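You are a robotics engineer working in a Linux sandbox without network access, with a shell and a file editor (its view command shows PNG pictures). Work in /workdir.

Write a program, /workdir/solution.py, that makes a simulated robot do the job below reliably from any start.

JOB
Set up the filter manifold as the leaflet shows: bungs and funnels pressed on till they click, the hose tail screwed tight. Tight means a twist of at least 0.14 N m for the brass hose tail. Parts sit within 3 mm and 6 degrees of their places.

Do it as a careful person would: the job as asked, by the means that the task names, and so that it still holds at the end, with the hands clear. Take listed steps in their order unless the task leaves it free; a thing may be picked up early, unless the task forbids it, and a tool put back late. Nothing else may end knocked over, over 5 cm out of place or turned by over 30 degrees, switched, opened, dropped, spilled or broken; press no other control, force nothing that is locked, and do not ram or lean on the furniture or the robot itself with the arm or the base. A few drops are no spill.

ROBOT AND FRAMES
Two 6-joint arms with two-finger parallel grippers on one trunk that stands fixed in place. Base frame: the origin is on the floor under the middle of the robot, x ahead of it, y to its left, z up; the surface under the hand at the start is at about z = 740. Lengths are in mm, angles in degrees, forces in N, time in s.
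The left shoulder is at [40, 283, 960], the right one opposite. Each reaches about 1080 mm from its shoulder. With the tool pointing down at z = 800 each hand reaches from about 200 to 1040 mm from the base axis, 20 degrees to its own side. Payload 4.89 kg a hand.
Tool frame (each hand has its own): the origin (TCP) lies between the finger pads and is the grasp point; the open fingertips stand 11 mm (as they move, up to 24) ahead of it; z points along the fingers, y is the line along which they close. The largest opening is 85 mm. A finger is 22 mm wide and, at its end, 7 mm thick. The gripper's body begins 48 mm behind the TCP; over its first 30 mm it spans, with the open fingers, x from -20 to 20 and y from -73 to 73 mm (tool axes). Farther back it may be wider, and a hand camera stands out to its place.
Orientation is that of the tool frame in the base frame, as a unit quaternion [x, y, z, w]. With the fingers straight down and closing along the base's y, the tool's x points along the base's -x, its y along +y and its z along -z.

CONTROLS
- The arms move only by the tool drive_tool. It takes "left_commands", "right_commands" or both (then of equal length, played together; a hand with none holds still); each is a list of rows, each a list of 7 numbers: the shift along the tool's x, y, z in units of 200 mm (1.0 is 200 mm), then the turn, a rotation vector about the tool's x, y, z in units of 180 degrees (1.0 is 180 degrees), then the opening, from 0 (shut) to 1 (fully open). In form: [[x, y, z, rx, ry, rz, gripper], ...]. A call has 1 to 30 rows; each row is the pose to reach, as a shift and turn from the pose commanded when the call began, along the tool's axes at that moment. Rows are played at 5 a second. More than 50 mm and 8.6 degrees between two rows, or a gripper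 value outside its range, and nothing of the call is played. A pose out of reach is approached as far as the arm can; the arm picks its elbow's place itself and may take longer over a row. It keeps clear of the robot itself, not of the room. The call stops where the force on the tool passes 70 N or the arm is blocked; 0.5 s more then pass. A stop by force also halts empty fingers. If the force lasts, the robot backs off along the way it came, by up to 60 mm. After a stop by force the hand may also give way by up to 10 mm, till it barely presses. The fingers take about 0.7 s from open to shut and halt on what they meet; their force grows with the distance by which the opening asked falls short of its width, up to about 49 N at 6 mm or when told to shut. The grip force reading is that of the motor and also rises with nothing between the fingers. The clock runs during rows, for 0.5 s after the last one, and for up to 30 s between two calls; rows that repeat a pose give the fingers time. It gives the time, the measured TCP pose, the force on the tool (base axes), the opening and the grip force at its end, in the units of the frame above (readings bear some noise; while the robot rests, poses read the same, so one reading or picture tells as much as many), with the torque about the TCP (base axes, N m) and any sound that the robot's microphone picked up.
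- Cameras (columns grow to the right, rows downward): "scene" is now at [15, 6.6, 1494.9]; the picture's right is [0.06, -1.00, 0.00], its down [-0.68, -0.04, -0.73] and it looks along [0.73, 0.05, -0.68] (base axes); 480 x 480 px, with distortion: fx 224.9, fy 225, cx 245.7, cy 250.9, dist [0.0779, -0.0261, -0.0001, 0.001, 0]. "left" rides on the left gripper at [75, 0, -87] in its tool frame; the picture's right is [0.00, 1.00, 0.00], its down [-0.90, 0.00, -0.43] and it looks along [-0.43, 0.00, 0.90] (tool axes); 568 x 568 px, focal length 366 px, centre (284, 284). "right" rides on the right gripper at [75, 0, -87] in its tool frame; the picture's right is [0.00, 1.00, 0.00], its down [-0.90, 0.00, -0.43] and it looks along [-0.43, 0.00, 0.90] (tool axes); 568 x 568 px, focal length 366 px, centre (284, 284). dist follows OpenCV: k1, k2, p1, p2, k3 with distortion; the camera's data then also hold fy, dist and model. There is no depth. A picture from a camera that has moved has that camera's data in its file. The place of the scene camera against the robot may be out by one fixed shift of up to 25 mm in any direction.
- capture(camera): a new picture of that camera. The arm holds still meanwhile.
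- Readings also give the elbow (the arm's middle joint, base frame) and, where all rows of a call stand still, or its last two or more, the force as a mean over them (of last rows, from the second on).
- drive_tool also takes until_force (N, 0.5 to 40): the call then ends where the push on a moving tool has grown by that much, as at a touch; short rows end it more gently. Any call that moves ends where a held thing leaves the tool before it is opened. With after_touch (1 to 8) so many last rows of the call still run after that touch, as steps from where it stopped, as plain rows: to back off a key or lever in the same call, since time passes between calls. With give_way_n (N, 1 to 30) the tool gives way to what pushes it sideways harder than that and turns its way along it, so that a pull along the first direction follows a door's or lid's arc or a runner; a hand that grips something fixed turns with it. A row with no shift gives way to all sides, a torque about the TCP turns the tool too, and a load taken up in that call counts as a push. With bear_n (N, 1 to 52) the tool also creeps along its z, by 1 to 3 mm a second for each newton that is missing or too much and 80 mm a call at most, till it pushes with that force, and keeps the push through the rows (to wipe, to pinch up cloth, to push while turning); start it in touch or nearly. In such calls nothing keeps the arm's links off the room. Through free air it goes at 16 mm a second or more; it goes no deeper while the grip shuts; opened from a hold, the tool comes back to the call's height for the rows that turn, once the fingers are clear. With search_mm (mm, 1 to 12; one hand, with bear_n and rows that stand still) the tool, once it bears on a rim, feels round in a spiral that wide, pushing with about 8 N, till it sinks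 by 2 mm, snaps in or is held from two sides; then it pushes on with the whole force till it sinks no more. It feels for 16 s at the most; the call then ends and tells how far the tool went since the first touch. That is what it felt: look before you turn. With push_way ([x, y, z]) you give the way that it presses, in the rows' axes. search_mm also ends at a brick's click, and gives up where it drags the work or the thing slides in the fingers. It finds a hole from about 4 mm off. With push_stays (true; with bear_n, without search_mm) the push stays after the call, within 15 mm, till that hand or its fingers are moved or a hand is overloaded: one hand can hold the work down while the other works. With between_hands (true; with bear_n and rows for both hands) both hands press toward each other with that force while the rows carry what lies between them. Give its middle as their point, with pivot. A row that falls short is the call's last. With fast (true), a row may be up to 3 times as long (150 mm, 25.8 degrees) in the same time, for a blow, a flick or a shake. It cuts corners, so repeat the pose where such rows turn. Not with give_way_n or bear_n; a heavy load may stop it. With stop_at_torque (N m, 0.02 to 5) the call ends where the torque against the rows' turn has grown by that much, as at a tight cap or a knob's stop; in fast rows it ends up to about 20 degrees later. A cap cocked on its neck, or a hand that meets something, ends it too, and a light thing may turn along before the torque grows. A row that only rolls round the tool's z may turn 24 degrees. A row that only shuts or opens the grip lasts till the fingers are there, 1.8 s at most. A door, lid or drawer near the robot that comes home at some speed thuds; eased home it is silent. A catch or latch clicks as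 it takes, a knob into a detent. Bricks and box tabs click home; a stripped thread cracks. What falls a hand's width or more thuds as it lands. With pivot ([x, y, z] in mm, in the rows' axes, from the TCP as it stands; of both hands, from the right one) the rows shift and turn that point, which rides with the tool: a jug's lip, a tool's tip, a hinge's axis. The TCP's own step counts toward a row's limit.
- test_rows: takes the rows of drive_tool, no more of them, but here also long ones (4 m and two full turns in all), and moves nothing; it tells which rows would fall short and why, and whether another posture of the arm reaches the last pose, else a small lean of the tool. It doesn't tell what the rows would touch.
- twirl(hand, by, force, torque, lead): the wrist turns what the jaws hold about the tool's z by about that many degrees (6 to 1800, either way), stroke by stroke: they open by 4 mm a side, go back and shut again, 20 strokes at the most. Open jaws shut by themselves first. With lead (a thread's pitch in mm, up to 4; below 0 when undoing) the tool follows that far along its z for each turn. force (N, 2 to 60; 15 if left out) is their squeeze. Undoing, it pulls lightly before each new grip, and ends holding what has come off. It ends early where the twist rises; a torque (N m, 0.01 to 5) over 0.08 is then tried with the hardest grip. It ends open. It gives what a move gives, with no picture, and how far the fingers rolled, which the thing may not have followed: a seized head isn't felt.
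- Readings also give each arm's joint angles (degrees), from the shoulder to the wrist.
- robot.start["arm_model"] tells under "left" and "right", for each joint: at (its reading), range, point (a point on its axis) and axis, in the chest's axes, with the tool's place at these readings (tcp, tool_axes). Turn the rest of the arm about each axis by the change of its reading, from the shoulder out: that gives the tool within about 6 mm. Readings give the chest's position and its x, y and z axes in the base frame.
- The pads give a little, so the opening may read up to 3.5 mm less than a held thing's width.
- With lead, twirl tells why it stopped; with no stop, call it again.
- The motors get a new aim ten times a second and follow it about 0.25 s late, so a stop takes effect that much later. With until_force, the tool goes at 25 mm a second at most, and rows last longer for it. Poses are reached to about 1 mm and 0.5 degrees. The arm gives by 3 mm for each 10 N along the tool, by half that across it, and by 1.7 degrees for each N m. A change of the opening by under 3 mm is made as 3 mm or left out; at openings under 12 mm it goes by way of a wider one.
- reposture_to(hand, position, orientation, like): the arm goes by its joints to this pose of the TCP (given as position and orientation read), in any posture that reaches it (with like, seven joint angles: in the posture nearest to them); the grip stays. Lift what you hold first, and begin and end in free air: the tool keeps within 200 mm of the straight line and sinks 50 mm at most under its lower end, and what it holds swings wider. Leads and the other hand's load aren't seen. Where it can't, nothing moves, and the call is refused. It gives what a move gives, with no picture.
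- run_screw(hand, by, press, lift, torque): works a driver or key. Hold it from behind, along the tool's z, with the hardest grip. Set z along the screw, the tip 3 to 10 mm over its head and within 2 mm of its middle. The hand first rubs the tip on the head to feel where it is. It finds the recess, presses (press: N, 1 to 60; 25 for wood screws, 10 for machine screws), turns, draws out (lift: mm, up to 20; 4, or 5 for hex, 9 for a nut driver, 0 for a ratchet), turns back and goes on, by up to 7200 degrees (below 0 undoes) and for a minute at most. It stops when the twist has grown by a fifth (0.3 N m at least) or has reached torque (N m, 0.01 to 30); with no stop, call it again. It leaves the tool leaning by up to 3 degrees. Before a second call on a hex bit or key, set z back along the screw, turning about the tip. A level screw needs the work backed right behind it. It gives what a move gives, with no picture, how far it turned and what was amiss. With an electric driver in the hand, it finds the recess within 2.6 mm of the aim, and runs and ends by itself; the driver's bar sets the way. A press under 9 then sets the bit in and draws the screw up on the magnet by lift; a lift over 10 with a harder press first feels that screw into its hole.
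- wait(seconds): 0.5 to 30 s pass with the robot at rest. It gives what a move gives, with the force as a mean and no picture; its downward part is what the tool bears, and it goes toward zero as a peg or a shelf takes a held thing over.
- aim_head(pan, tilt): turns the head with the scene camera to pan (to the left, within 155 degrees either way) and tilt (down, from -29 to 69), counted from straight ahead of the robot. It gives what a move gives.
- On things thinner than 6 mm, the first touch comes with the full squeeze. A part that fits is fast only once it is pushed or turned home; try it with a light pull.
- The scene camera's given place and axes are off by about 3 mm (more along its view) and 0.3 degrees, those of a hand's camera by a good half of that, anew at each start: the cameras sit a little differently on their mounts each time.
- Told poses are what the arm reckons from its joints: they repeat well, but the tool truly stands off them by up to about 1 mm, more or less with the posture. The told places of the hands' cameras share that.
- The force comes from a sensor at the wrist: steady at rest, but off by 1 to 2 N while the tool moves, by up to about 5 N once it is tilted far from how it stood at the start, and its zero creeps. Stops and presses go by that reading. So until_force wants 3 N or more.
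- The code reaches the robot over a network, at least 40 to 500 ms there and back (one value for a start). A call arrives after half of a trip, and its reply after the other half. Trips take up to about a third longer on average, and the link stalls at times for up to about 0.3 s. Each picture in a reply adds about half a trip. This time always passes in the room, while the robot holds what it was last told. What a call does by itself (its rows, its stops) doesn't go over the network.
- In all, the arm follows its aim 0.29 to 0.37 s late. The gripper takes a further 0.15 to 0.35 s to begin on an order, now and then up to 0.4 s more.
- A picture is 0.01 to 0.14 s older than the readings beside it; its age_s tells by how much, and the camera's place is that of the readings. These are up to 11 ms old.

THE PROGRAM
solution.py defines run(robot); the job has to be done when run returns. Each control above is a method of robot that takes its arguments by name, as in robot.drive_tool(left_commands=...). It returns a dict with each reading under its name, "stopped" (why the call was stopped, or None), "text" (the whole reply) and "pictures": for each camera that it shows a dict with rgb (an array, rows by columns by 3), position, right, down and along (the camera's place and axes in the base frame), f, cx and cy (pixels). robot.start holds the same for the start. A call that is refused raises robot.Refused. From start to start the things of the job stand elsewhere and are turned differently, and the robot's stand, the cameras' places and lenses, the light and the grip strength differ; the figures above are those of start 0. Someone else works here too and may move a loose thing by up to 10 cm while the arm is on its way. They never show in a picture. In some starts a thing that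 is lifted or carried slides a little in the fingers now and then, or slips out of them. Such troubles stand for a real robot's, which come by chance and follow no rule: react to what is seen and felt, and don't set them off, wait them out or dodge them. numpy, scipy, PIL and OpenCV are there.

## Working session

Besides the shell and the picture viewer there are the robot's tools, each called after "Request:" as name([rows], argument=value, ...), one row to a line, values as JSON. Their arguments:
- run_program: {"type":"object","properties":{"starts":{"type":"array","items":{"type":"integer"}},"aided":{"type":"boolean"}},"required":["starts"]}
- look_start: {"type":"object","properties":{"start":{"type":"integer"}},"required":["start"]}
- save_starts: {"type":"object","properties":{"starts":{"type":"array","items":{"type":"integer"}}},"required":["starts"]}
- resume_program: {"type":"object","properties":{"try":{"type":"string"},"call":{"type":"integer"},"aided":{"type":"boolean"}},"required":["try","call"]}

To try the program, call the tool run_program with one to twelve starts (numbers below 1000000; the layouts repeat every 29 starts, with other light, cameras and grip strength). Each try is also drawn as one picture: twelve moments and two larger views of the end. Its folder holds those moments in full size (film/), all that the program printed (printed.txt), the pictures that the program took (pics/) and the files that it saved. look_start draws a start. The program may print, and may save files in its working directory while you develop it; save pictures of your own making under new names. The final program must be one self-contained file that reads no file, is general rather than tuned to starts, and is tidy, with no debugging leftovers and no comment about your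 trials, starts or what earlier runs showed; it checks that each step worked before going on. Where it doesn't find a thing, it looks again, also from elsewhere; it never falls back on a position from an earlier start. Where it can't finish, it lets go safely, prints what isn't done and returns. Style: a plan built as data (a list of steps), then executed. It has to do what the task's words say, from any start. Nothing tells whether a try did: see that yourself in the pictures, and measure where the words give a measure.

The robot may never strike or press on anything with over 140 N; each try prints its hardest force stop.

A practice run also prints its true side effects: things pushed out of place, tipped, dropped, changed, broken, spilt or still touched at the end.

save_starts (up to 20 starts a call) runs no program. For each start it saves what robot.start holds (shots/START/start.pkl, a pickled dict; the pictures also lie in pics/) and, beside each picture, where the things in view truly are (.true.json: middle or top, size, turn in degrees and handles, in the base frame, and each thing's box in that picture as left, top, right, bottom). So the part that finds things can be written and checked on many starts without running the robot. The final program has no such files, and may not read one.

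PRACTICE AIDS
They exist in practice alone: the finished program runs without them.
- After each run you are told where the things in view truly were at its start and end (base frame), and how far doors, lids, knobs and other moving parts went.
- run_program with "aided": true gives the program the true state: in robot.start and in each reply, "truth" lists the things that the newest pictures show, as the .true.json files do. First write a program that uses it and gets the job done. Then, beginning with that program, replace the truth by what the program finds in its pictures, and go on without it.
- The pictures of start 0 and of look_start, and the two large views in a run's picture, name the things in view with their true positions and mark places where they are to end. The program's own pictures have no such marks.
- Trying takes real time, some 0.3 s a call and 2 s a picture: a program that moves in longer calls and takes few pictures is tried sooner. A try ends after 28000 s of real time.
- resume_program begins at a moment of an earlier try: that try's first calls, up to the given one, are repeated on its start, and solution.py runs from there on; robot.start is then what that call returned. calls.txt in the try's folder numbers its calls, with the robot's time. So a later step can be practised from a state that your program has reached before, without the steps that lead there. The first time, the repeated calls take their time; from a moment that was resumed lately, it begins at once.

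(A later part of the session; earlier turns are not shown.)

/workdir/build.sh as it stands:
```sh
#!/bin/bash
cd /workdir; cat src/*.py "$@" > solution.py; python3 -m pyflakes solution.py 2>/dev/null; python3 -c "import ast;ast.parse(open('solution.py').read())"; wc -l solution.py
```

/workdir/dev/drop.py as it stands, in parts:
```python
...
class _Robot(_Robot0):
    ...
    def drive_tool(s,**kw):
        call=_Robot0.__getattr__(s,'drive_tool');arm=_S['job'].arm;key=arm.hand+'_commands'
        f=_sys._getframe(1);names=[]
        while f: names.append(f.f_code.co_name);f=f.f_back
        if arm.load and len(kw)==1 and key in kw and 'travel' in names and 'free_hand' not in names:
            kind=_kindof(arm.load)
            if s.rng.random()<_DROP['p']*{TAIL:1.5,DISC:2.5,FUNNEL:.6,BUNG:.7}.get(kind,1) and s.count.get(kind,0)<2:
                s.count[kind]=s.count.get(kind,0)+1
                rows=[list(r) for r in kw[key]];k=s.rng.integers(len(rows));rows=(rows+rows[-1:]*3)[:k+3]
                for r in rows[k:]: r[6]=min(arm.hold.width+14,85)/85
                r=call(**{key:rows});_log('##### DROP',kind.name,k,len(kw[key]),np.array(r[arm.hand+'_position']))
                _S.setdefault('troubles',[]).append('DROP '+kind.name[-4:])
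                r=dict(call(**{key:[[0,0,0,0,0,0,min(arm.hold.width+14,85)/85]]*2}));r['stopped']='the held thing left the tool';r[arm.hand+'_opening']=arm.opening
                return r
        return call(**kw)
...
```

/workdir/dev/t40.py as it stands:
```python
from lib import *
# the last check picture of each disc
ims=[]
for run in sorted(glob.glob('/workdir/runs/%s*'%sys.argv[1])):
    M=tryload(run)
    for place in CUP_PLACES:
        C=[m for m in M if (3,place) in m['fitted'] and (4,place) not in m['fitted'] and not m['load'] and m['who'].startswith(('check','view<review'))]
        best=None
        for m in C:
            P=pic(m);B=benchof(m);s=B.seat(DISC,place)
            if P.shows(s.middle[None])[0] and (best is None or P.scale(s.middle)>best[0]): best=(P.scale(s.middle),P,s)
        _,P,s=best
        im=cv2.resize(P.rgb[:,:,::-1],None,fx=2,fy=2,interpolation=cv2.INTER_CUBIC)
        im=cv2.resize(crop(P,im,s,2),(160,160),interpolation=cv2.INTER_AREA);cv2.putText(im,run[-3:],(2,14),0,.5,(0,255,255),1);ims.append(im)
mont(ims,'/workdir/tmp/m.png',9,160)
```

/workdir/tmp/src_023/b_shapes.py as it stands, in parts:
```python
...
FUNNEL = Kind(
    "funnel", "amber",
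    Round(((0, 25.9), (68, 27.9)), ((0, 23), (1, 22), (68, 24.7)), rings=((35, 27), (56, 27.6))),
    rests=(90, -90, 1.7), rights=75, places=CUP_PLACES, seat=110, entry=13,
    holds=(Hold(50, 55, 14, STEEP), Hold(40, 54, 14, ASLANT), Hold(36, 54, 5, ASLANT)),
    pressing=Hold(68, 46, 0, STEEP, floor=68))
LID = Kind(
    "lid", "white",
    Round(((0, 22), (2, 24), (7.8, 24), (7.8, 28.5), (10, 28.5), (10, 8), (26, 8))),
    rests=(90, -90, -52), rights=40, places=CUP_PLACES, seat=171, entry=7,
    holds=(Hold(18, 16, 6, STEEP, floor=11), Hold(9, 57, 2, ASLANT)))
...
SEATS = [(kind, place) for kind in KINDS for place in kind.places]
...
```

Request:
run_program(starts=[112,113,114,115,116,117,118,119,120,121,122,123], aided=false)

```text
start 112: the program ran to its end; ended at 904 s after 392 calls; force stops 0; side effects: none; picture: runs/024_start112/film.png
truly, at the start (base frame, mm): steel manifold middle [751.0, 93.0, 779.0], turned -89.0 degrees; blue filter base middle [869.0, 216.0, 765.0], turned 145.0 degrees; white support disc middle [620.0, 435.0, 776.0], turned -86.0 degrees; funnel lid middle [532.0, -57.0, 753.0], turned 119.0 degrees; blue filter base middle [949.0, 324.0, 765.0], turned -167.0 degrees; white support disc middle [694.0, 440.0, 776.0], turned -86.0 degrees; funnel lid middle [628.0, -339.0, 753.0], turned -59.0 degrees; blue filter base middle [601.0, 212.0, 765.0], turned -70.0 degrees; white support disc middle [769.0, 446.0, 776.0], turned -86.0 degrees; funnel lid middle [909.0, -350.0, 753.0], turned 50.0 degrees; red bung middle [625.0, -80.0, 753.0], turned -4.0 degrees; amber funnel middle [680.0, -234.0, 767.0], turned -158.0 degrees; red bung middle [588.0, 102.0, 753.0], turned 126.0 degrees; amber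 funnel middle [631.0, 7.0, 767.0], turned 8.0 degrees; red bung middle [543.0, 288.0, 753.0], turned 134.0 degrees; amber funnel middle [870.0, 28.0, 767.0], turned -68.0 degrees
truly, at the end (base frame, mm): steel manifold middle [749.0, 92.0, 779.0], turned -90.0 degrees; blue filter base middle [749.0, 110.0, 833.0], turned 156.0 degrees; funnel lid middle [748.0, 215.0, 924.0], turned 139.0 degrees; blue filter base middle [748.0, 215.0, 833.0], turned -167.0 degrees; funnel lid middle [748.0, 111.0, 924.0], turned -18.0 degrees; blue filter base middle [750.0, 5.0, 833.0], turned -79.0 degrees; funnel lid middle [750.0, 5.0, 924.0], turned 71.0 degrees; amber funnel middle [750.0, 5.0, 884.0], turned -159.0 degrees; amber funnel middle [749.0, 110.0, 884.0], turned -29.0 degrees; red bung middle [748.0, 215.0, 819.0], turned 125.0 degrees; amber funnel middle [748.0, 215.0, 884.0], turned -31.0 degrees; brass hose tail middle [751.0, -75.0, 808.0], turned -119.0 degrees
The filter manifold is set up.
calls 392 pics 122 real 1020 cpu 87

start 113: the program ran to its end; ended at 805 s after 398 calls; force stops 0; side effects: none; picture: runs/024_start113/film.png
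truly, at the start (base frame, mm): steel manifold middle [747.0, 85.0, 779.0], turned -103.0 degrees; blue filter base middle [789.0, 494.0, 765.0], turned -75.0 degrees; white support disc middle [615.0, 395.0, 776.0], turned -90.0 degrees; funnel lid middle [501.0, -99.0, 753.0], turned -7.0 degrees; blue filter base middle [661.0, 491.0, 765.0], turned -93.0 degrees; white support disc middle [690.0, 395.0, 776.0], turned -90.0 degrees; funnel lid middle [661.0, -213.0, 753.0], turned 76.0 degrees; blue filter base middle [500.0, 180.0, 765.0], turned 165.0 degrees; white support disc middle [765.0, 395.0, 776.0], turned -90.0 degrees; funnel lid middle [798.0, -244.0, 753.0], turned 59.0 degrees; red bung middle [607.0, 188.0, 753.0], turned -161.0 degrees; amber funnel middle [592.0, -73.0, 767.0], turned -81.0 degrees; red bung middle [504.0, 257.0, 753.0], turned 104.0 degrees; amber funnel middle [595.0, -393.0, 767.0], turned 82.0 degrees; red bung middle [553.0, -208.0, 753.0], turned 83.0 degrees; amber funnel middle [858.0, -365.0, 767.0], turned -86.0 degrees
truly, at the end (base frame, mm): steel manifold middle [747.0, 85.0, 779.0], turned -103.0 degrees; funnel lid middle [775.0, 204.0, 924.0], turned 30.0 degrees; blue filter base middle [750.0, 102.0, 833.0], turned -127.0 degrees; funnel lid middle [727.0, 0.0, 924.0], turned 92.0 degrees; blue filter base middle [727.0, 0.0, 833.0], turned 158.0 degrees; funnel lid middle [751.0, 103.0, 924.0], turned 95.0 degrees; red bung middle [751.0, 102.0, 819.0], turned -164.0 degrees; amber funnel middle [775.0, 204.0, 884.0], turned -3.0 degrees; amber funnel middle [727.0, 0.0, 884.0], turned -147.0 degrees; red bung middle [727.0, 0.0, 819.0], turned 99.0 degrees; amber funnel middle [750.0, 102.0, 884.0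], turned -153.0 degrees; brass hose tail middle [709.0, -78.0, 808.0], turned -13.0 degrees
The filter manifold is set up.
calls 398 pics 120 real 995 cpu 91

start 114: the program ran to its end; ended at 975 s after 516 calls; force stops 0; side effects: none; picture: runs/024_start114/film.png
truly, at the start (base frame, mm): steel manifold middle [811.0, 33.0, 779.0], turned -91.0 degrees; blue filter base middle [641.0, 353.0, 765.0], turned -103.0 degrees; white support disc middle [728.0, 352.0, 776.0], turned -95.0 degrees; funnel lid middle [692.0, -221.0, 753.0], turned 48.0 degrees; blue filter base middle [635.0, 94.0, 765.0], turned -55.0 degrees; white support disc middle [803.0, 345.0, 776.0], turned -95.0 degrees; funnel lid middle [833.0, -212.0, 753.0], turned -152.0 degrees; blue filter base middle [619.0, 229.0, 765.0], turned 62.0 degrees; white support disc middle [877.0, 338.0, 776.0], turned -95.0 degrees; funnel lid middle [1016.0, -286.0, 753.0], turned -160.0 degrees; red bung middle [714.0, 10.0, 753.0], turned 84.0 degrees; amber funnel middle [701.0, -109.0, 767.0], turned 93.0 degrees; red bung middle [638.0, -13.0, 753.0], turned 46.0 degrees; amber funnel middle [778.0, -335.0, 767.0], turned 165.0 degrees; red bung middle [624.0, -91.0, 753.0], turned 72.0 degrees; amber funnel middle [947.0, -191.0, 767.0], turned 121.0 degrees
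truly, at the end (base frame, mm): steel manifold middle [811.0, 33.0, 779.0], turned -91.0 degrees; blue filter base middle [812.0, 156.0, 833.0], turned -124.0 degrees; funnel lid middle [811.0, 51.0, 924.0], turned 67.0 degrees; blue filter base middle [810.0, -54.0, 833.0], turned -55.0 degrees; funnel lid middle [812.0, 156.0, 924.0], turned -155.0 degrees; blue filter base middle [811.0, 51.0, 833.0], turned 51.0 degrees; funnel lid middle [810.0, -54.0, 924.0], turned -150.0 degrees; red bung middle [813.0, 156.0, 819.0], turned 94.0 degrees; amber funnel middle [812.0, 156.0, 884.0], turned -151.0 degrees; amber funnel middle [810.0, -54.0, 884.0], turned -164.0 degrees; amber funnel middle [811.0, 51.0, 884.0], turned 99.0 degrees; brass hose tail middle [809.0, -134.0, 808.0], turned -120.0 degrees
The filter manifold is set up.
calls 516 pics 173 real 1056 cpu 125 ['343:the part has left the fingers', '418:the part has left the fingers', '459:the part has left the fingers']

start 115: the program ran to its end; ended at 901 s after 487 calls; force stops 0; side effects: none; picture: runs/024_start115/film.png
truly, at the start (base frame, mm): steel manifold middle [856.0, 158.0, 779.0], turned -90.0 degrees; blue filter base middle [683.0, 246.0, 765.0], turned 62.0 degrees; white support disc middle [682.0, 519.0, 776.0], turned -95.0 degrees; funnel lid middle [685.0, -217.0, 753.0], turned 130.0 degrees; blue filter base middle [820.0, 616.0, 765.0], turned 62.0 degrees; white support disc middle [757.0, 511.0, 776.0], turned -95.0 degrees; funnel lid middle [922.0, -255.0, 753.0], turned -91.0 degrees; blue filter base middle [950.0, 435.0, 765.0], turned -132.0 degrees; white support disc middle [832.0, 504.0, 776.0], turned -95.0 degrees; funnel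 lid middle [713.0, -87.0, 753.0], turned 142.0 degrees; red bung middle [995.0, 277.0, 753.0], turned -30.0 degrees; amber funnel middle [1018.0, -63.0, 767.0], turned -158.0 degrees; red bung middle [656.0, 36.0, 753.0], turned 161.0 degrees; amber funnel middle [659.0, 113.0, 767.0], turned -138.0 degrees; red bung middle [986.0, 96.0, 753.0], turned 46.0 degrees; amber funnel middle [863.0, -101.0, 767.0], turned -62.0 degrees
truly, at the end (base frame, mm): steel manifold middle [855.0, 158.0, 779.0], turned -90.0 degrees; blue filter base middle [855.0, 71.0, 833.0], turned 91.0 degrees; funnel lid middle [855.0, 176.0, 924.0], turned 159.0 degrees; blue filter base middle [855.0, 281.0, 833.0], turned 41.0 degrees; funnel lid middle [855.0, 72.0, 924.0], turned -61.0 degrees; blue filter base middle [855.0, 176.0, 833.0], turned -151.0 degrees; funnel lid middle [855.0, 281.0, 924.0], turned 172.0 degrees; amber funnel middle [855.0, 176.0, 884.0], turned 154.0 degrees; red bung middle [855.0, 71.0, 819.0], turned -159.0 degrees; amber funnel middle [855.0, 281.0, 884.0], turned 180.0 degrees; red bung middle [855.0, 176.0, 819.0], turned 46.0 degrees; amber funnel middle [855.0, 71.0, 884.0], turned 31.0 degrees; brass hose tail middle [855.0, -9.0, 808.0], turned -60.0 degrees
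The filter manifold is set up.
calls 487 pics 155 real 1006 cpu 105 ['187:the filter base is not where it was']

start 116: the program ran to its end; ended at 842 s after 434 calls; force stops 0; side effects: none; picture: runs/024_start116/film.png
truly, at the start (base frame, mm): steel manifold middle [876.0, 88.0, 779.0], turned -87.0 degrees; blue filter base middle [694.0, 397.0, 765.0], turned 48.0 degrees; white support disc middle [784.0, 413.0, 776.0], turned -91.0 degrees; funnel lid middle [772.0, -388.0, 753.0], turned -123.0 degrees; blue filter base middle [683.0, 487.0, 765.0], turned -50.0 degrees; white support disc middle [859.0, 412.0, 776.0], turned -91.0 degrees; funnel lid middle [779.0, -203.0, 753.0], turned -156.0 degrees; blue filter base middle [1072.0, 349.0, 765.0], turned -131.0 degrees; white support disc middle [934.0, 411.0, 776.0], turned -91.0 degrees; funnel lid middle [909.0, -350.0, 753.0], turned -20.0 degrees; red bung middle [714.0, 114.0, 753.0], turned 111.0 degrees; amber funnel middle [672.0, -205.0, 767.0], turned -115.0 degrees; red bung middle [735.0, 24.0, 753.0], turned -131.0 degrees; amber funnel middle [926.0, -216.0, 767.0], turned -89.0 degrees; red bung middle [660.0, -73.0, 753.0], turned -70.0 degrees; amber funnel middle [994.0, -307.0, 767.0], turned 87.0 degrees
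truly, at the end (base frame, mm): steel manifold middle [876.0, 88.0, 779.0], turned -87.0 degrees; blue filter base middle [876.0, 106.0, 833.0], turned 29.0 degrees; funnel lid middle [880.0, 1.0, 924.0], turned -91.0 degrees; blue filter base middle [871.0, 211.0, 833.0], turned -97.0 degrees; funnel lid middle [871.0, 212.0, 924.0], turned -125.0 degrees; blue filter base middle [880.0, 1.0, 833.0], turned -140.0 degrees; funnel lid middle [876.0, 107.0, 924.0], turned 12.0 degrees; amber funnel middle [871.0, 211.0, 884.0], turned 172.0 degrees; amber funnel middle [876.0, 106.0, 884.0], turned -158.0 degrees; amber funnel middle [880.0, 1.0, 884.0], turned -168.0 degrees; brass hose tail middle [884.0, -79.0, 808.0], turned 123.0 degrees
The filter manifold is set up.
calls 434 pics 136 real 918 cpu 86 ['338:the lid is not between the fingers']

start 117: the program ran to its end; ended at 780 s after 399 calls; force stops 0; side effects: none; picture: runs/024_start117/film.png
truly, at the start (base frame, mm): steel manifold middle [705.0, 41.0, 779.0], turned -91.0 degrees; blue filter base middle [563.0, 450.0, 765.0], turned -71.0 degrees; white support disc middle [615.0, 345.0, 776.0], turned -90.0 degrees; funnel lid middle [526.0, -139.0, 753.0], turned -23.0 degrees; blue filter base middle [844.0, 123.0, 765.0], turned 32.0 degrees; white support disc middle [690.0, 345.0, 776.0], turned -90.0 degrees; funnel lid middle [608.0, -437.0, 753.0], turned -37.0 degrees; blue filter base middle [844.0, 270.0, 765.0], turned -55.0 degrees; white support disc middle [765.0, 345.0, 776.0], turned -90.0 degrees; funnel lid middle [687.0, -233.0, 753.0], turned 177.0 degrees; red bung middle [590.0, 114.0, 753.0], turned 82.0 degrees; amber funnel middle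 [823.0, -60.0, 767.0], turned 8.0 degrees; red bung middle [593.0, -43.0, 753.0], turned -17.0 degrees; amber funnel middle [611.0, -332.0, 767.0], turned -156.0 degrees; red bung middle [532.0, -4.0, 753.0], turned -98.0 degrees; amber funnel middle [800.0, -207.0, 767.0], turned 107.0 degrees
truly, at the end (base frame, mm): steel manifold middle [705.0, 41.0, 779.0], turned -91.0 degrees; blue filter base middle [708.0, 163.0, 833.0], turned -102.0 degrees; funnel lid middle [708.0, 163.0, 924.0], turned -5.0 degrees; blue filter base middle [703.0, -47.0, 833.0], turned 20.0 degrees; funnel lid middle [703.0, -47.0, 924.0], turned 2.0 degrees; blue filter base middle [706.0, 58.0, 833.0], turned -77.0 degrees; funnel lid middle [706.0, 59.0, 924.0], turned -154.0 degrees; red bung middle [708.0, 163.0, 819.0], turned 73.0 degrees; amber funnel middle [708.0, 163.0, 884.0], turned -176.0 degrees; red bung middle [703.0, -47.0, 819.0], turned -18.0 degrees; amber funnel middle [703.0, -47.0, 884.0], turned -162.0 degrees; red bung middle [705.0, 58.0, 819.0], turned -89.0 degrees; amber funnel middle [706.0, 58.0, 884.0], turned -151.0 degrees; brass hose tail middle [701.0, -127.0, 808.0], turned 178.0 degrees
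The filter manifold is set up.
calls 399 pics 119 real 949 cpu 90

start 118: the program ran to its end; ended at 828 s after 433 calls; force stops 0; side effects: none; picture: runs/024_start118/film.png
truly, at the start (base frame, mm): steel manifold middle [734.0, 62.0, 779.0], turned -95.0 degrees; blue filter base middle [615.0, 200.0, 765.0], turned -91.0 degrees; white support disc middle [698.0, 390.0, 776.0], turned -95.0 degrees; funnel lid middle [657.0, -234.0, 753.0], turned -1.0 degrees; blue filter base middle [702.0, 489.0, 765.0], turned 27.0 degrees; white support disc middle [773.0, 383.0, 776.0], turned -95.0 degrees; funnel lid middle [742.0, -178.0, 753.0], turned 22.0 degrees; blue filter base middle [897.0, 171.0, 765.0], turned 111.0 degrees; white support disc middle [847.0, 376.0, 776.0], turned -95.0 degrees; funnel lid middle [829.0, -268.0, 753.0], turned 95.0 degrees; red bung middle [892.0, 81.0, 753.0], turned -61.0 degrees; amber funnel middle [833.0, -391.0, 767.0], turned -81.0 degrees; red bung middle [863.0, -36.0, 753.0], turned 152.0 degrees; amber funnel middle [586.0, -97.0, 767.0], turned -127.0 degrees; red bung middle [603.0, 111.0, 753.0], turned -10.0 degrees; amber funnel middle [900.0, -157.0, 767.0], turned -133.0 degrees
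truly, at the end (base frame, mm): steel manifold middle [734.0, 62.0, 779.0], turned -95.0 degrees; blue filter base middle [735.0, 79.0, 833.0], turned -95.0 degrees; funnel lid middle [736.0, 79.0, 924.0], turned 22.0 degrees; blue filter base middle [744.0, 184.0, 833.0], turned 6.0 degrees; funnel lid middle [744.0, 184.0, 924.0], turned 56.0 degrees; blue filter base middle [726.0, -25.0, 833.0], turned 95.0 degrees; funnel lid middle [726.0, -25.0, 924.0], turned 120.0 degrees; amber funnel middle [726.0, -25.0, 884.0], turned -154.0 degrees; amber funnel middle [744.0, 184.0, 884.0], turned -175.0 degrees; red bung middle [744.0, 184.0, 819.0], turned -7.0 degrees; amber funnel middle [735.0, 79.0, 884.0], turned -164.0 degrees; brass hose tail middle [720.0, -105.0, 808.0], turned 116.0 degrees
The filter manifold is set up.
calls 433 pics 138 real 957 cpu 102 ['116:the bung is not between the fingers']

start 119: the program ran to its end; ended at 943 s after 482 calls; force stops 0; side effects: none; picture: runs/024_start119/film.png
truly, at the start (base frame, mm): steel manifold middle [850.0, 222.0, 779.0], turned -90.0 degrees; blue filter base middle [669.0, 363.0, 765.0], turned -5.0 degrees; white support disc middle [687.0, 587.0, 776.0], turned -99.0 degrees; funnel lid middle [774.0, -145.0, 753.0], turned 27.0 degrees; blue filter base middle [952.0, 667.0, 765.0], turned 175.0 degrees; white support disc middle [761.0, 576.0, 776.0], turned -99.0 degrees; funnel lid middle [773.0, -15.0, 753.0], turned -123.0 degrees; blue filter base middle [983.0, 353.0, 765.0], turned -134.0 degrees; white support disc middle [836.0, 564.0, 776.0], turned -99.0 degrees; funnel lid middle [910.0, -187.0, 753.0], turned 15.0 degrees; red bung middle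 [736.0, 300.0, 753.0], turned 85.0 degrees; amber funnel middle [724.0, 108.0, 767.0], turned -166.0 degrees; red bung middle [747.0, 239.0, 753.0], turned -129.0 degrees; amber funnel middle [966.0, 239.0, 767.0], turned -86.0 degrees; red bung middle [684.0, 28.0, 753.0], turned -85.0 degrees; amber funnel middle [1025.0, -80.0, 767.0], turned 117.0 degrees
truly, at the end (base frame, mm): steel manifold middle [849.0, 222.0, 779.0], turned -90.0 degrees; funnel lid middle [850.0, 240.0, 924.0], turned 66.0 degrees; funnel lid middle [850.0, 345.0, 924.0], turned -103.0 degrees; blue filter base middle [849.0, 135.0, 833.0], turned -124.0 degrees; funnel lid middle [850.0, 135.0, 924.0], turned 45.0 degrees; amber funnel middle [849.0, 240.0, 884.0], turned 177.0 degrees; amber funnel middle [850.0, 345.0, 884.0], turned -177.0 degrees; red bung middle [849.0, 134.0, 819.0], turned -32.0 degrees; amber funnel middle [849.0, 135.0, 884.0], turned -85.0 degrees; brass hose tail middle [849.0, 54.0, 808.0], turned 60.0 degrees
The filter manifold is set up.
calls 482 pics 151 real 1086 cpu 118 ['81:the bung is not between the fingers']

start 120: the program ran to its end; ended at 840 s after 400 calls; force stops 0; side effects: none; picture: runs/024_start120/film.png
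truly, at the start (base frame, mm): steel manifold middle [700.0, 123.0, 779.0], turned -90.0 degrees; blue filter base middle [502.0, 315.0, 765.0], turned -108.0 degrees; white support disc middle [615.0, 445.0, 776.0], turned -90.0 degrees; funnel lid middle [753.0, -300.0, 753.0], turned -93.0 degrees; blue filter base middle [612.0, 567.0, 765.0], turned -89.0 degrees; white support disc middle [690.0, 445.0, 776.0], turned -90.0 degrees; funnel lid middle [980.0, -206.0, 753.0], turned 90.0 degrees; blue filter base middle [778.0, 546.0, 765.0], turned -112.0 degrees; white support disc middle [765.0, 445.0, 776.0], turned -90.0 degrees; funnel lid middle [853.0, 84.0, 753.0], turned 32.0 degrees; red bung middle [575.0, 301.0, 753.0], turned 7.0 degrees; amber funnel middle [591.0, -276.0, 767.0], turned -22.0 degrees; red bung middle [810.0, 167.0, 753.0], turned 112.0 degrees; amber funnel middle [760.0, -135.0, 767.0], turned -70.0 degrees; red bung middle [845.0, 290.0, 753.0], turned 65.0 degrees; amber funnel middle [583.0, 225.0, 767.0], turned -165.0 degrees
truly, at the end (base frame, mm): steel manifold middle [700.0, 123.0, 779.0], turned -90.0 degrees; blue filter base middle [700.0, 35.0, 833.0], turned -128.0 degrees; funnel lid middle [700.0, 36.0, 924.0], turned -63.0 degrees; funnel lid middle [699.0, 141.0, 924.0], turned 110.0 degrees; blue filter base middle [699.0, 140.0, 833.0], turned -141.0 degrees; funnel lid middle [699.0, 245.0, 924.0], turned 42.0 degrees; amber funnel middle [700.0, 35.0, 884.0], turned 27.0 degrees; red bung middle [700.0, 35.0, 819.0], turned 103.0 degrees; amber funnel middle [699.0, 140.0, 884.0], turned -170.0 degrees; amber funnel middle [700.0, 245.0, 884.0], turned -130.0 degrees; brass hose tail middle [700.0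, -45.0, 808.0], turned -180.0 degrees
The filter manifold is set up.
calls 400 pics 127 real 970 cpu 90

start 121: the program ran to its end; ended at 842 s after 421 calls; force stops 0; side effects: none; picture: runs/024_start121/film.png
truly, at the start (base frame, mm): steel manifold middle [732.0, 26.0, 779.0], turned -89.0 degrees; blue filter base middle [725.0, 472.0, 765.0], turned 138.0 degrees; white support disc middle [665.0, 345.0, 776.0], turned -90.0 degrees; funnel lid middle [676.0, -368.0, 753.0], turned 4.0 degrees; blue filter base middle [579.0, 313.0, 765.0], turned -174.0 degrees; white support disc middle [740.0, 345.0, 776.0], turned -90.0 degrees; funnel lid middle [871.0, -182.0, 753.0], turned -74.0 degrees; blue filter base middle [857.0, 38.0, 765.0], turned -111.0 degrees; white support disc middle [815.0, 345.0, 776.0], turned -90.0 degrees; funnel lid middle [859.0, -82.0, 753.0], turned -151.0 degrees; red bung middle [531.0, 88.0, 753.0], turned -119.0 degrees; amber funnel middle [574.0, -288.0, 767.0], turned 90.0 degrees; red bung middle [585.0, 162.0, 753.0], turned 61.0 degrees; amber funnel middle [999.0, -322.0, 767.0], turned 91.0 degrees; red bung middle [628.0, 25.0, 753.0], turned -103.0 degrees; amber funnel middle [556.0, -157.0, 767.0], turned 55.0 degrees
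truly, at the end (base frame, mm): steel manifold middle [731.0, 26.0, 779.0], turned -89.0 degrees; blue filter base middle [730.0, 148.0, 833.0], turned 113.0 degrees; funnel lid middle [733.0, -61.0, 924.0], turned 34.0 degrees; blue filter base middle [731.0, 44.0, 833.0], turned 166.0 degrees; funnel lid middle [731.0, 44.0, 924.0], turned -63.0 degrees; blue filter base middle [732.0, -61.0, 833.0], turned -110.0 degrees; funnel lid middle [729.0, 149.0, 924.0], turned -151.0 degrees; amber funnel middle [731.0, 44.0, 884.0], turned -150.0 degrees; red bung middle [729.0, 149.0, 819.0], turned 46.0 degrees; amber funnel middle [732.0, -61.0, 884.0], turned -175.0 degrees; amber funnel middle [730.0, 148.0, 884.0], turned 159.0 degrees; brass hose tail middle [734.0, -141.0, 808.0], turned 121.0 degrees
The filter manifold is set up.
calls 421 pics 133 real 981 cpu 93 ['69:the part has left the fingers']

start 122: the program ran to its end; ended at 811 s after 413 calls; force stops 0; side effects: none; picture: runs/024_start122/film.png
truly, at the start (base frame, mm): steel manifold middle [750.0, 122.0, 779.0], turned -90.0 degrees; blue filter base middle [724.0, 524.0, 765.0], turned -69.0 degrees; white support disc middle [665.0, 445.0, 776.0], turned -90.0 degrees; funnel lid middle [621.0, -236.0, 753.0], turned -88.0 degrees; blue filter base middle [582.0, 255.0, 765.0], turned 167.0 degrees; white support disc middle [740.0, 445.0, 776.0], turned -90.0 degrees; funnel lid middle [731.0, -142.0, 753.0], turned -49.0 degrees; blue filter base middle [896.0, 256.0, 765.0], turned -27.0 degrees; white support disc middle [815.0, 445.0, 776.0], turned -90.0 degrees; funnel lid middle [910.0, -8.0, 753.0], turned 27.0 degrees; red bung middle [566.0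, 378.0, 753.0], turned 66.0 degrees; amber funnel middle [613.0, -142.0, 767.0], turned -161.0 degrees; red bung middle [600.0, 39.0, 753.0], turned 91.0 degrees; amber funnel middle [826.0, -154.0, 774.0], turned -115.0 degrees; red bung middle [545.0, 59.0, 753.0], turned -177.0 degrees; amber funnel middle [784.0, -327.0, 767.0], turned 86.0 degrees
truly, at the end (base frame, mm): steel manifold middle [747.0, 123.0, 779.0], turned -91.0 degrees; blue filter base middle [748.0, 245.0, 833.0], turned -121.0 degrees; funnel lid middle [745.0, 35.0, 924.0], turned -69.0 degrees; funnel lid middle [747.0, 140.0, 924.0], turned -29.0 degrees; blue filter base middle [747.0, 140.0, 833.0], turned -41.0 degrees; funnel lid middle [748.0, 244.0, 924.0], turned 77.0 degrees; red bung middle [748.0, 245.0, 819.0], turned 51.0 degrees; amber funnel middle [748.0, 245.0, 884.0], turned -170.0 degrees; amber funnel middle [747.0, 140.0, 884.0], turned -85.0 degrees; amber funnel middle [746.0, 35.0, 884.0], turned -161.0 degrees; brass hose tail middle [744.0, -45.0, 808.0], turned 119.0 degrees
The filter manifold is set up.
calls 413 pics 131 real 970 cpu 93 ['286:the part has left the fingers']

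start 123: the program ran to its end; ended at 1172 s after 542 calls; force stops 0; side effects: none; picture: runs/024_start123/film.png
truly, at the start (base frame, mm): steel manifold middle [854.0, 117.0, 779.0], turned -90.0 degrees; blue filter base middle [679.0, 283.0, 765.0], turned -151.0 degrees; white support disc middle [840.0, 453.0, 776.0], turned -102.0 degrees; funnel lid middle [850.0, -207.0, 753.0], turned -155.0 degrees; blue filter base middle [685.0, 436.0, 765.0], turned -113.0 degrees; white support disc middle [913.0, 438.0, 776.0], turned -102.0 degrees; funnel lid middle [740.0, -31.0, 753.0], turned 163.0 degrees; blue filter base middle [755.0, 531.0, 765.0], turned -177.0 degrees; white support disc middle [987.0, 423.0, 776.0], turned -102.0 degrees; funnel lid middle [745.0, -134.0, 753.0], turned 65.0 degrees; red bung middle [687.0, 189.0, 753.0], turned 30.0 degrees; amber funnel middle [687.0, 65.0, 767.0], turned -163.0 degrees; red bung middle [1002.0, 154.0, 753.0], turned -37.0 degrees; amber funnel middle [981.0, -139.0, 767.0], turned 41.0 degrees; red bung middle [747.0, 207.0, 753.0], turned -9.0 degrees; amber funnel middle [786.0, -331.0, 767.0], turned -164.0 degrees
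truly, at the end (base frame, mm): steel manifold middle [853.0, 117.0, 779.0], turned -90.0 degrees; blue filter base middle [853.0, 30.0, 833.0], turned 59.0 degrees; funnel lid middle [853.0, 31.0, 924.0], turned -135.0 degrees; blue filter base middle [853.0, 135.0, 833.0], turned -133.0 degrees; funnel lid middle [852.0, 240.0, 924.0], turned -176.0 degrees; blue filter base middle [851.0, 240.0, 833.0], turned 164.0 degrees; funnel lid middle [853.0, 135.0, 924.0], turned 89.0 degrees; amber funnel middle [851.0, 240.0, 884.0], turned -156.0 degrees; amber funnel middle [853.0, 135.0, 884.0], turned -69.0 degrees; red bung middle [852.0, 240.0, 819.0], turned 17.0 degrees; amber funnel middle [853.0, 30.0, 884.0], turned -139.0 degrees; brass hose tail middle [854.0, -50.0, 808.0], turned 121.0 degrees
The filter manifold is set up.
calls 542 pics 173 real 1264 cpu 154 ['85:the part has left the fingers', '251:the part has left the fingers']
```

```bash
cd /workdir; for r in runs/024_*; do echo "$r snaps $(grep -c "snap" $r/log.txt) $(grep -o "'heard': '[^']*'" $r/log.txt | sort | uniq -c | tr '\n' ' ') $(grep twirl $r/log.txt | tail -1 | grep -c 'rose to the torq')"; done; for s in 112 122; do grep -E "manifold (True|False)|twirl|=====" runs/024_start$s/log.txt | cut -c1-110 | head -24; done; cd dev; python t40.py 024
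```

```text
runs/024_start112 snaps 6       6 'heard': 'snap'  1
runs/024_start113 snaps 6       6 'heard': 'snap'  1
runs/024_start114 snaps 6       6 'heard': 'snap'       1 'heard': 'thud'  1
runs/024_start115 snaps 6       6 'heard': 'snap'  1
runs/024_start116 snaps 6       6 'heard': 'snap'  1
runs/024_start117 snaps 6       6 'heard': 'snap'  1
runs/024_start118 snaps 6       6 'heard': 'snap'  1
runs/024_start119 snaps 6       6 'heard': 'snap'  1
runs/024_start120 snaps 6       6 'heard': 'snap'  1
runs/024_start121 snaps 6       6 'heard': 'snap'  1
runs/024_start122 snaps 6       6 'heard': 'snap'  1
runs/024_start123 snaps 6       6 'heard': 'snap'  1
  59  141.2       manifold True sup 0.40 n 287 ch [-0.4  2.3  0.   0.   0.   0.5]
  66  242.6    r twirl<screw<carry 0 {'by': 1440, 'lead': 1.5, 'force': 20, 'torque': 0.3} [750.2 -76.  814.8 
  69  246.2       manifold True sup 0.57 n 635 ch [-0.7 -3.1  0.   0.   0.  -1.5]
  79  269.8       manifold True sup 0.47 n 634 ch [ 0.3 -1.2  0.   0.   0.   0.2]
  88  284.5       manifold True sup 0.49 n 720 ch [-0.4  0.3  0.   0.   0.  -0.1]
  97  302.4       manifold True sup 0.52 n 894 ch [-0.4  0.8  0.   0.   0.   0. ]
 113  330.2       manifold True sup 0.60 n 1091 ch [-0.2  0.1  0.   0.   0.   0.1]
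 122  348.3       manifold True sup 0.59 n 865 ch [-0.1 -0.1  0.   0.   0.   0. ]
 140  385.7       manifold True sup 0.62 n 881 ch [-0.1 -0.1  0.   0.   0.   0. ]
 149  404.5       manifold True sup 0.50 n 817 ch [ 1.1 -1.   0.   0.   0.  -0.1]
 154  413.6       manifold True sup 0.49 n 907 ch [-0.   0.8  0.   0.   0.  -0.1]
 163  431.7       manifold True sup 0.57 n 1199 ch [-0.7  0.3  0.   0.   0.   0.1]
 168  440.8       manifold True sup 0.58 n 1405 ch [-0.1  0.2  0.   0.   0.   0. ]
 177  460.1       manifold True sup 0.57 n 968 ch [ 0.2 -0.3  0.   0.   0.  -0.1]
 182  469.4       manifold True sup 0.59 n 1159 ch [-0.   0.4  0.   0.   0.   0.1]
 191  489.9       manifold True sup 0.53 n 930 ch [ 0.5 -0.9  0.   0.   0.   0.1]
 196  498.0       manifold True sup 0.51 n 892 ch [-0.2  0.   0.   0.   0.  -0. ]
 206  518.6       manifold True sup 0.56 n 1317 ch [-0.2  0.6  0.   0.   0.  -0. ]
 211  527.1       manifold True sup 0.58 n 1290 ch [-0.2  0.1  0.   0.   0.  -0. ]
 221  548.4       manifold True sup 0.60 n 989 ch [ 0.2  0.2  0.   0.   0.  -0.1]
 226  556.8       manifold True sup 0.59 n 911 ch [-0.2 -0.1  0.   0.   0.  -0.1]
 251  608.8       manifold True sup 0.55 n 766 ch [ 0.6 -0.9  0.   0.   0.   0.2]
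 268  639.4       manifold True sup 0.53 n 971 ch [-0.5  0.7  0.   0.   0.  -0.1]
 293  688.5       manifold True sup 0.57 n 1338 ch [-0.5  0.3  0.   0.   0.   0. ]
  56  120.0       manifold True sup 0.52 n 619 ch [-1.1 -0.1  0.   0.   0.   0.3]
  62  207.0    l twirl<screw<carry 0 {'by': 1440, 'lead': 1.5, 'force': 20, 'torque': 0.3} [744.2 -44.8 815.4 
  63  229.9    l twirl<screw<carry 0 {'by': 1440, 'lead': 1.5, 'force': 20, 'torque': 0.3} [744.2 -44.6 815.3 
  66  232.6       manifold True sup 0.58 n 644 ch [-1.8  0.2  0.   0.   0.  -1.1]
  75  249.0       manifold True sup 0.45 n 630 ch [ 0.7 -0.5  0.   0.   0.  -0.2]
  85  265.9       manifold True sup 0.51 n 727 ch [-0.1  0.1  0.   0.   0.   0. ]
  95  282.3       manifold True sup 0.54 n 848 ch [-0.4  0.3  0.   0.   0.   0. ]
 111  304.4       manifold True sup 0.59 n 1114 ch [ 0.2 -0.   0.   0.   0.   0. ]
 120  317.8       manifold True sup 0.59 n 845 ch [0.  0.3 0.  0.  0.  0.1]
 129  328.8       manifold True sup 0.61 n 973 ch [-0.1  0.1  0.   0.   0.  -0. ]
 138  345.6       manifold True sup 0.53 n 785 ch [ 0.5 -0.8  0.   0.   0.  -0. ]
 144  358.6       manifold True sup 0.58 n 875 ch [-0.7  0.2  0.   0.   0.   0.1]
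 153  373.8       manifold True sup 0.60 n 1176 ch [-0.2  0.4  0.   0.   0.   0. ]
 158  381.2       manifold True sup 0.60 n 1400 ch [0. 0. 0. 0. 0. 0.]
 167  397.3       manifold True sup 0.61 n 960 ch [ 0.1  0.4  0.   0.   0.  -0. ]
 172  404.3       manifold True sup 0.61 n 1126 ch [ 0.2 -0.   0.   0.   0.   0. ]
 181  420.6       manifold True sup 0.58 n 898 ch [-0.1 -0.7  0.   0.   0.   0.1]
 186  426.4       manifold True sup 0.53 n 835 ch [ 0.1  0.2  0.   0.   0.  -0. ]
 195  442.2       manifold True sup 0.60 n 1290 ch [-0.2  0.4  0.   0.   0.   0. ]
 200  448.5       manifold True sup 0.56 n 1302 ch [-0.1  0.2  0.   0.   0.  -0. ]
 210  466.3       manifold True sup 0.61 n 980 ch [ 0.4 -0.   0.   0.   0.  -0.1]
 215  472.2       manifold True sup 0.57 n 927 ch [ 0.   0.1  0.   0.   0.  -0. ]
 239  510.6       manifold True sup 0.53 n 711 ch [ 0.4 -0.6  0.   0.   0.   0.2]
 255  532.5       manifold True sup 0.54 n 932 ch [-0.4  0.1  0.   0.   0.   0. ]
```

View /workdir/tmp/m.png

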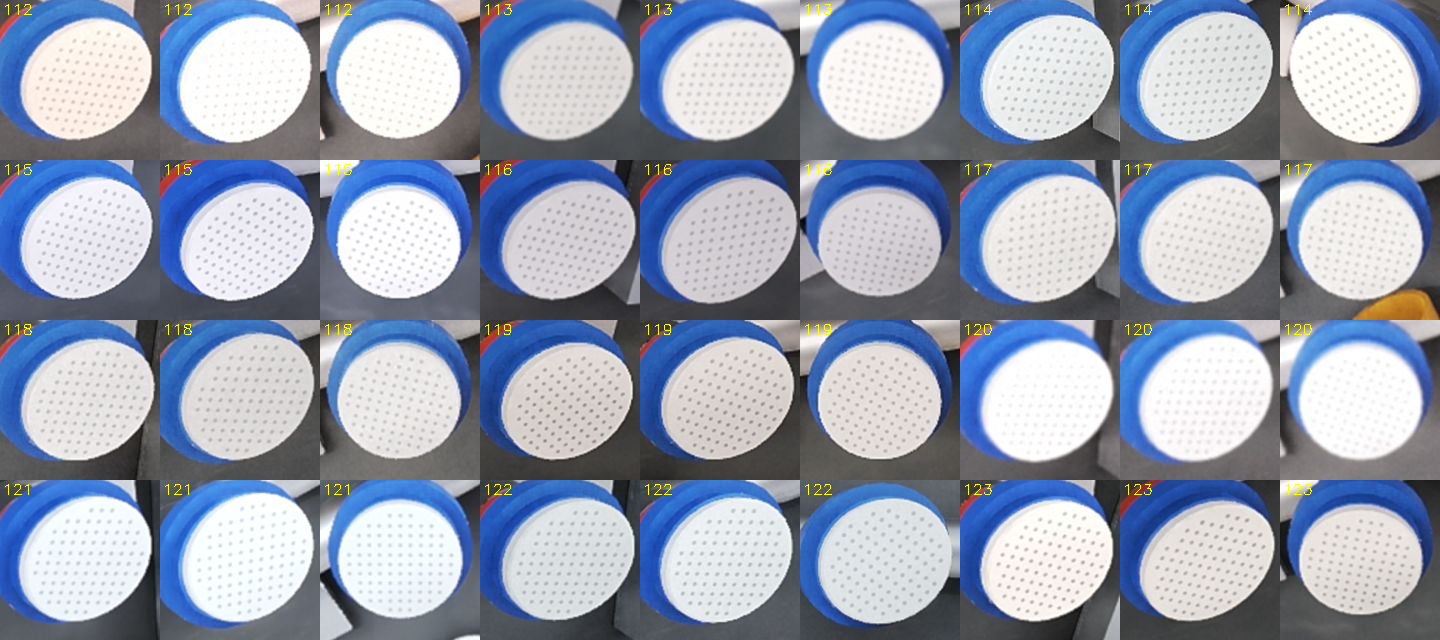

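View /workdir/start0/pics/000_scene.png

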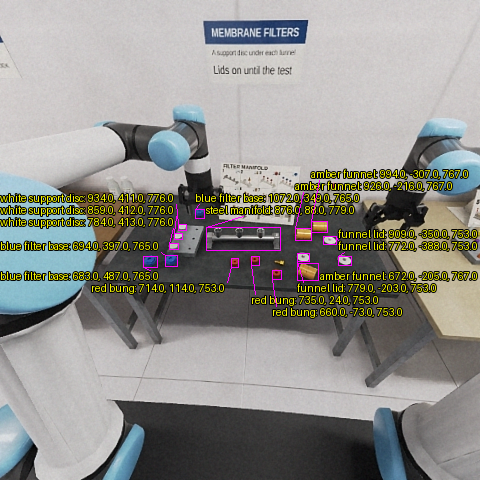

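```bash
cd /workdir && for s in 114 123 121 122; do echo == $s; grep -E -B1 "!!!!!" runs/024_start$s/log.txt | cut -c1-190; done;  for s in 100 107; do echo == $s; grep -E -B1 "!!!!!" runs/023_start$s/log.txt | cut -c1-190; done
```

```text
== 114
 343  650.9    r move<travel<insert 21  [ 825.2 -205.8  990.3   20.5   18.8    6.8] F [0.4, 0.5, 0.1] o 0.0 g 42.6 the held thing left the tool; the comman {'heard': 'thud'}
 343  650.9 !!!!! Trouble the part has left the fingers
--
 418  793.2    r move<travel<insert 20  [ 964.2 -169.9  822.1   17.1   14.7    4.2] F [0.6, 1.0, 0.6] o 0.0 g 37.8 the held thing left the tool; the comman 
 418  793.2 !!!!! Trouble the part has left the fingers
--
 459  866.3    r move<travel<insert 19  [ 952.1 -140.4  940.1   19.4   14.     5.2] F [0.2, 0.7, 0.3] o 0.0 g 41.2 the held thing left the tool; the comman 
 459  866.3 !!!!! Trouble the part has left the fingers
== 123
  85  256.0    l move<pick<carry 2  [746.  207.2 820.6  -9.9  -0.1   0.2] F [0.0, -0.3, -0.1] o 32.4 g 0.0  
  85  256.0 !!!!! Trouble the part has left the fingers
--
 251  593.4    l move<travel<insert 18  [746.8 123.3 830.8 -15.5   4.8  -1. ] F [0.4, 0.4, -0.3] o 17.3 g 1.7 the held thing left the tool; the comman 
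 251  593.4 !!!!! Trouble the part has left the fingers
== 121
  69  219.5    r move<pick<carry 2  [584.  159.8 821.8  39.7   3.9   3.1] F [0.0, -0.4, -0.3] o 31.5 g 0.1 the held thing left the tool; the comman 
  69  219.5 !!!!! Trouble the part has left the fingers
== 122
 286  588.0    r move<pick<carry 2  [ 783.  -337.5  816.7  -93.8    2.9   43.2] F [3.1, 0.6, -0.3] o 35.9 g 2.2 the held thing left the tool; the comman 
 286  588.0 !!!!! Trouble the part has left the fingers
== 100
 184  424.0    l move<travel<insert 15  [900.1 379.6 895.1   0.2  -0.1  -0.2] F [0.6, 0.0, -1.7] o 6.8 g 2.2 the held thing left the tool; the comman 
 184  424.0 !!!!! Trouble the part has left the fingers
== 107
 339  777.1    l move<travel<insert 22  [592.1 207.8 820.9   4.    0.4  -0.2] F [0.1, -0.2, 0.3] o 0.0 g 52.0 the held thing left the tool; the comman 
 339  777.1 !!!!! Trouble the part has left the fingers
--
 406  913.9    l move<travel<insert 22  [866.9  68.2 924.4  -8.9   0.5  -0. ] F [-0.1, 0.3, 0.5] o 0.0 g 47.9 the held thing left the tool; the comman 
 406  913.9 !!!!! Trouble the part has left the fingers
```

```bash
cd /workdir && cp -r src tmp/src_024 && sed -e "s/_DROP\['p'\]\*{TAIL:1.5,DISC:2.5,FUNNEL:.6,BUNG:.7}.get(kind,1)/0.55*(kind is DISC)/" dev/drop.py > dev/drop_disc.py && cat >> dev/drop_disc.py <<'EOF'
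for _s in [s for s in SEATS if s[0] in (FUNNEL,LID)]: SEATS.remove(_s)
EOF
grep -n "0.55" dev/drop_disc.py && ./build.sh dev/trace.py dev/drop_disc.py
```

```text
14:            if s.rng.random()<0.55*(kind is DISC) and s.count.get(kind,0)<2:
2115 solution.py
```

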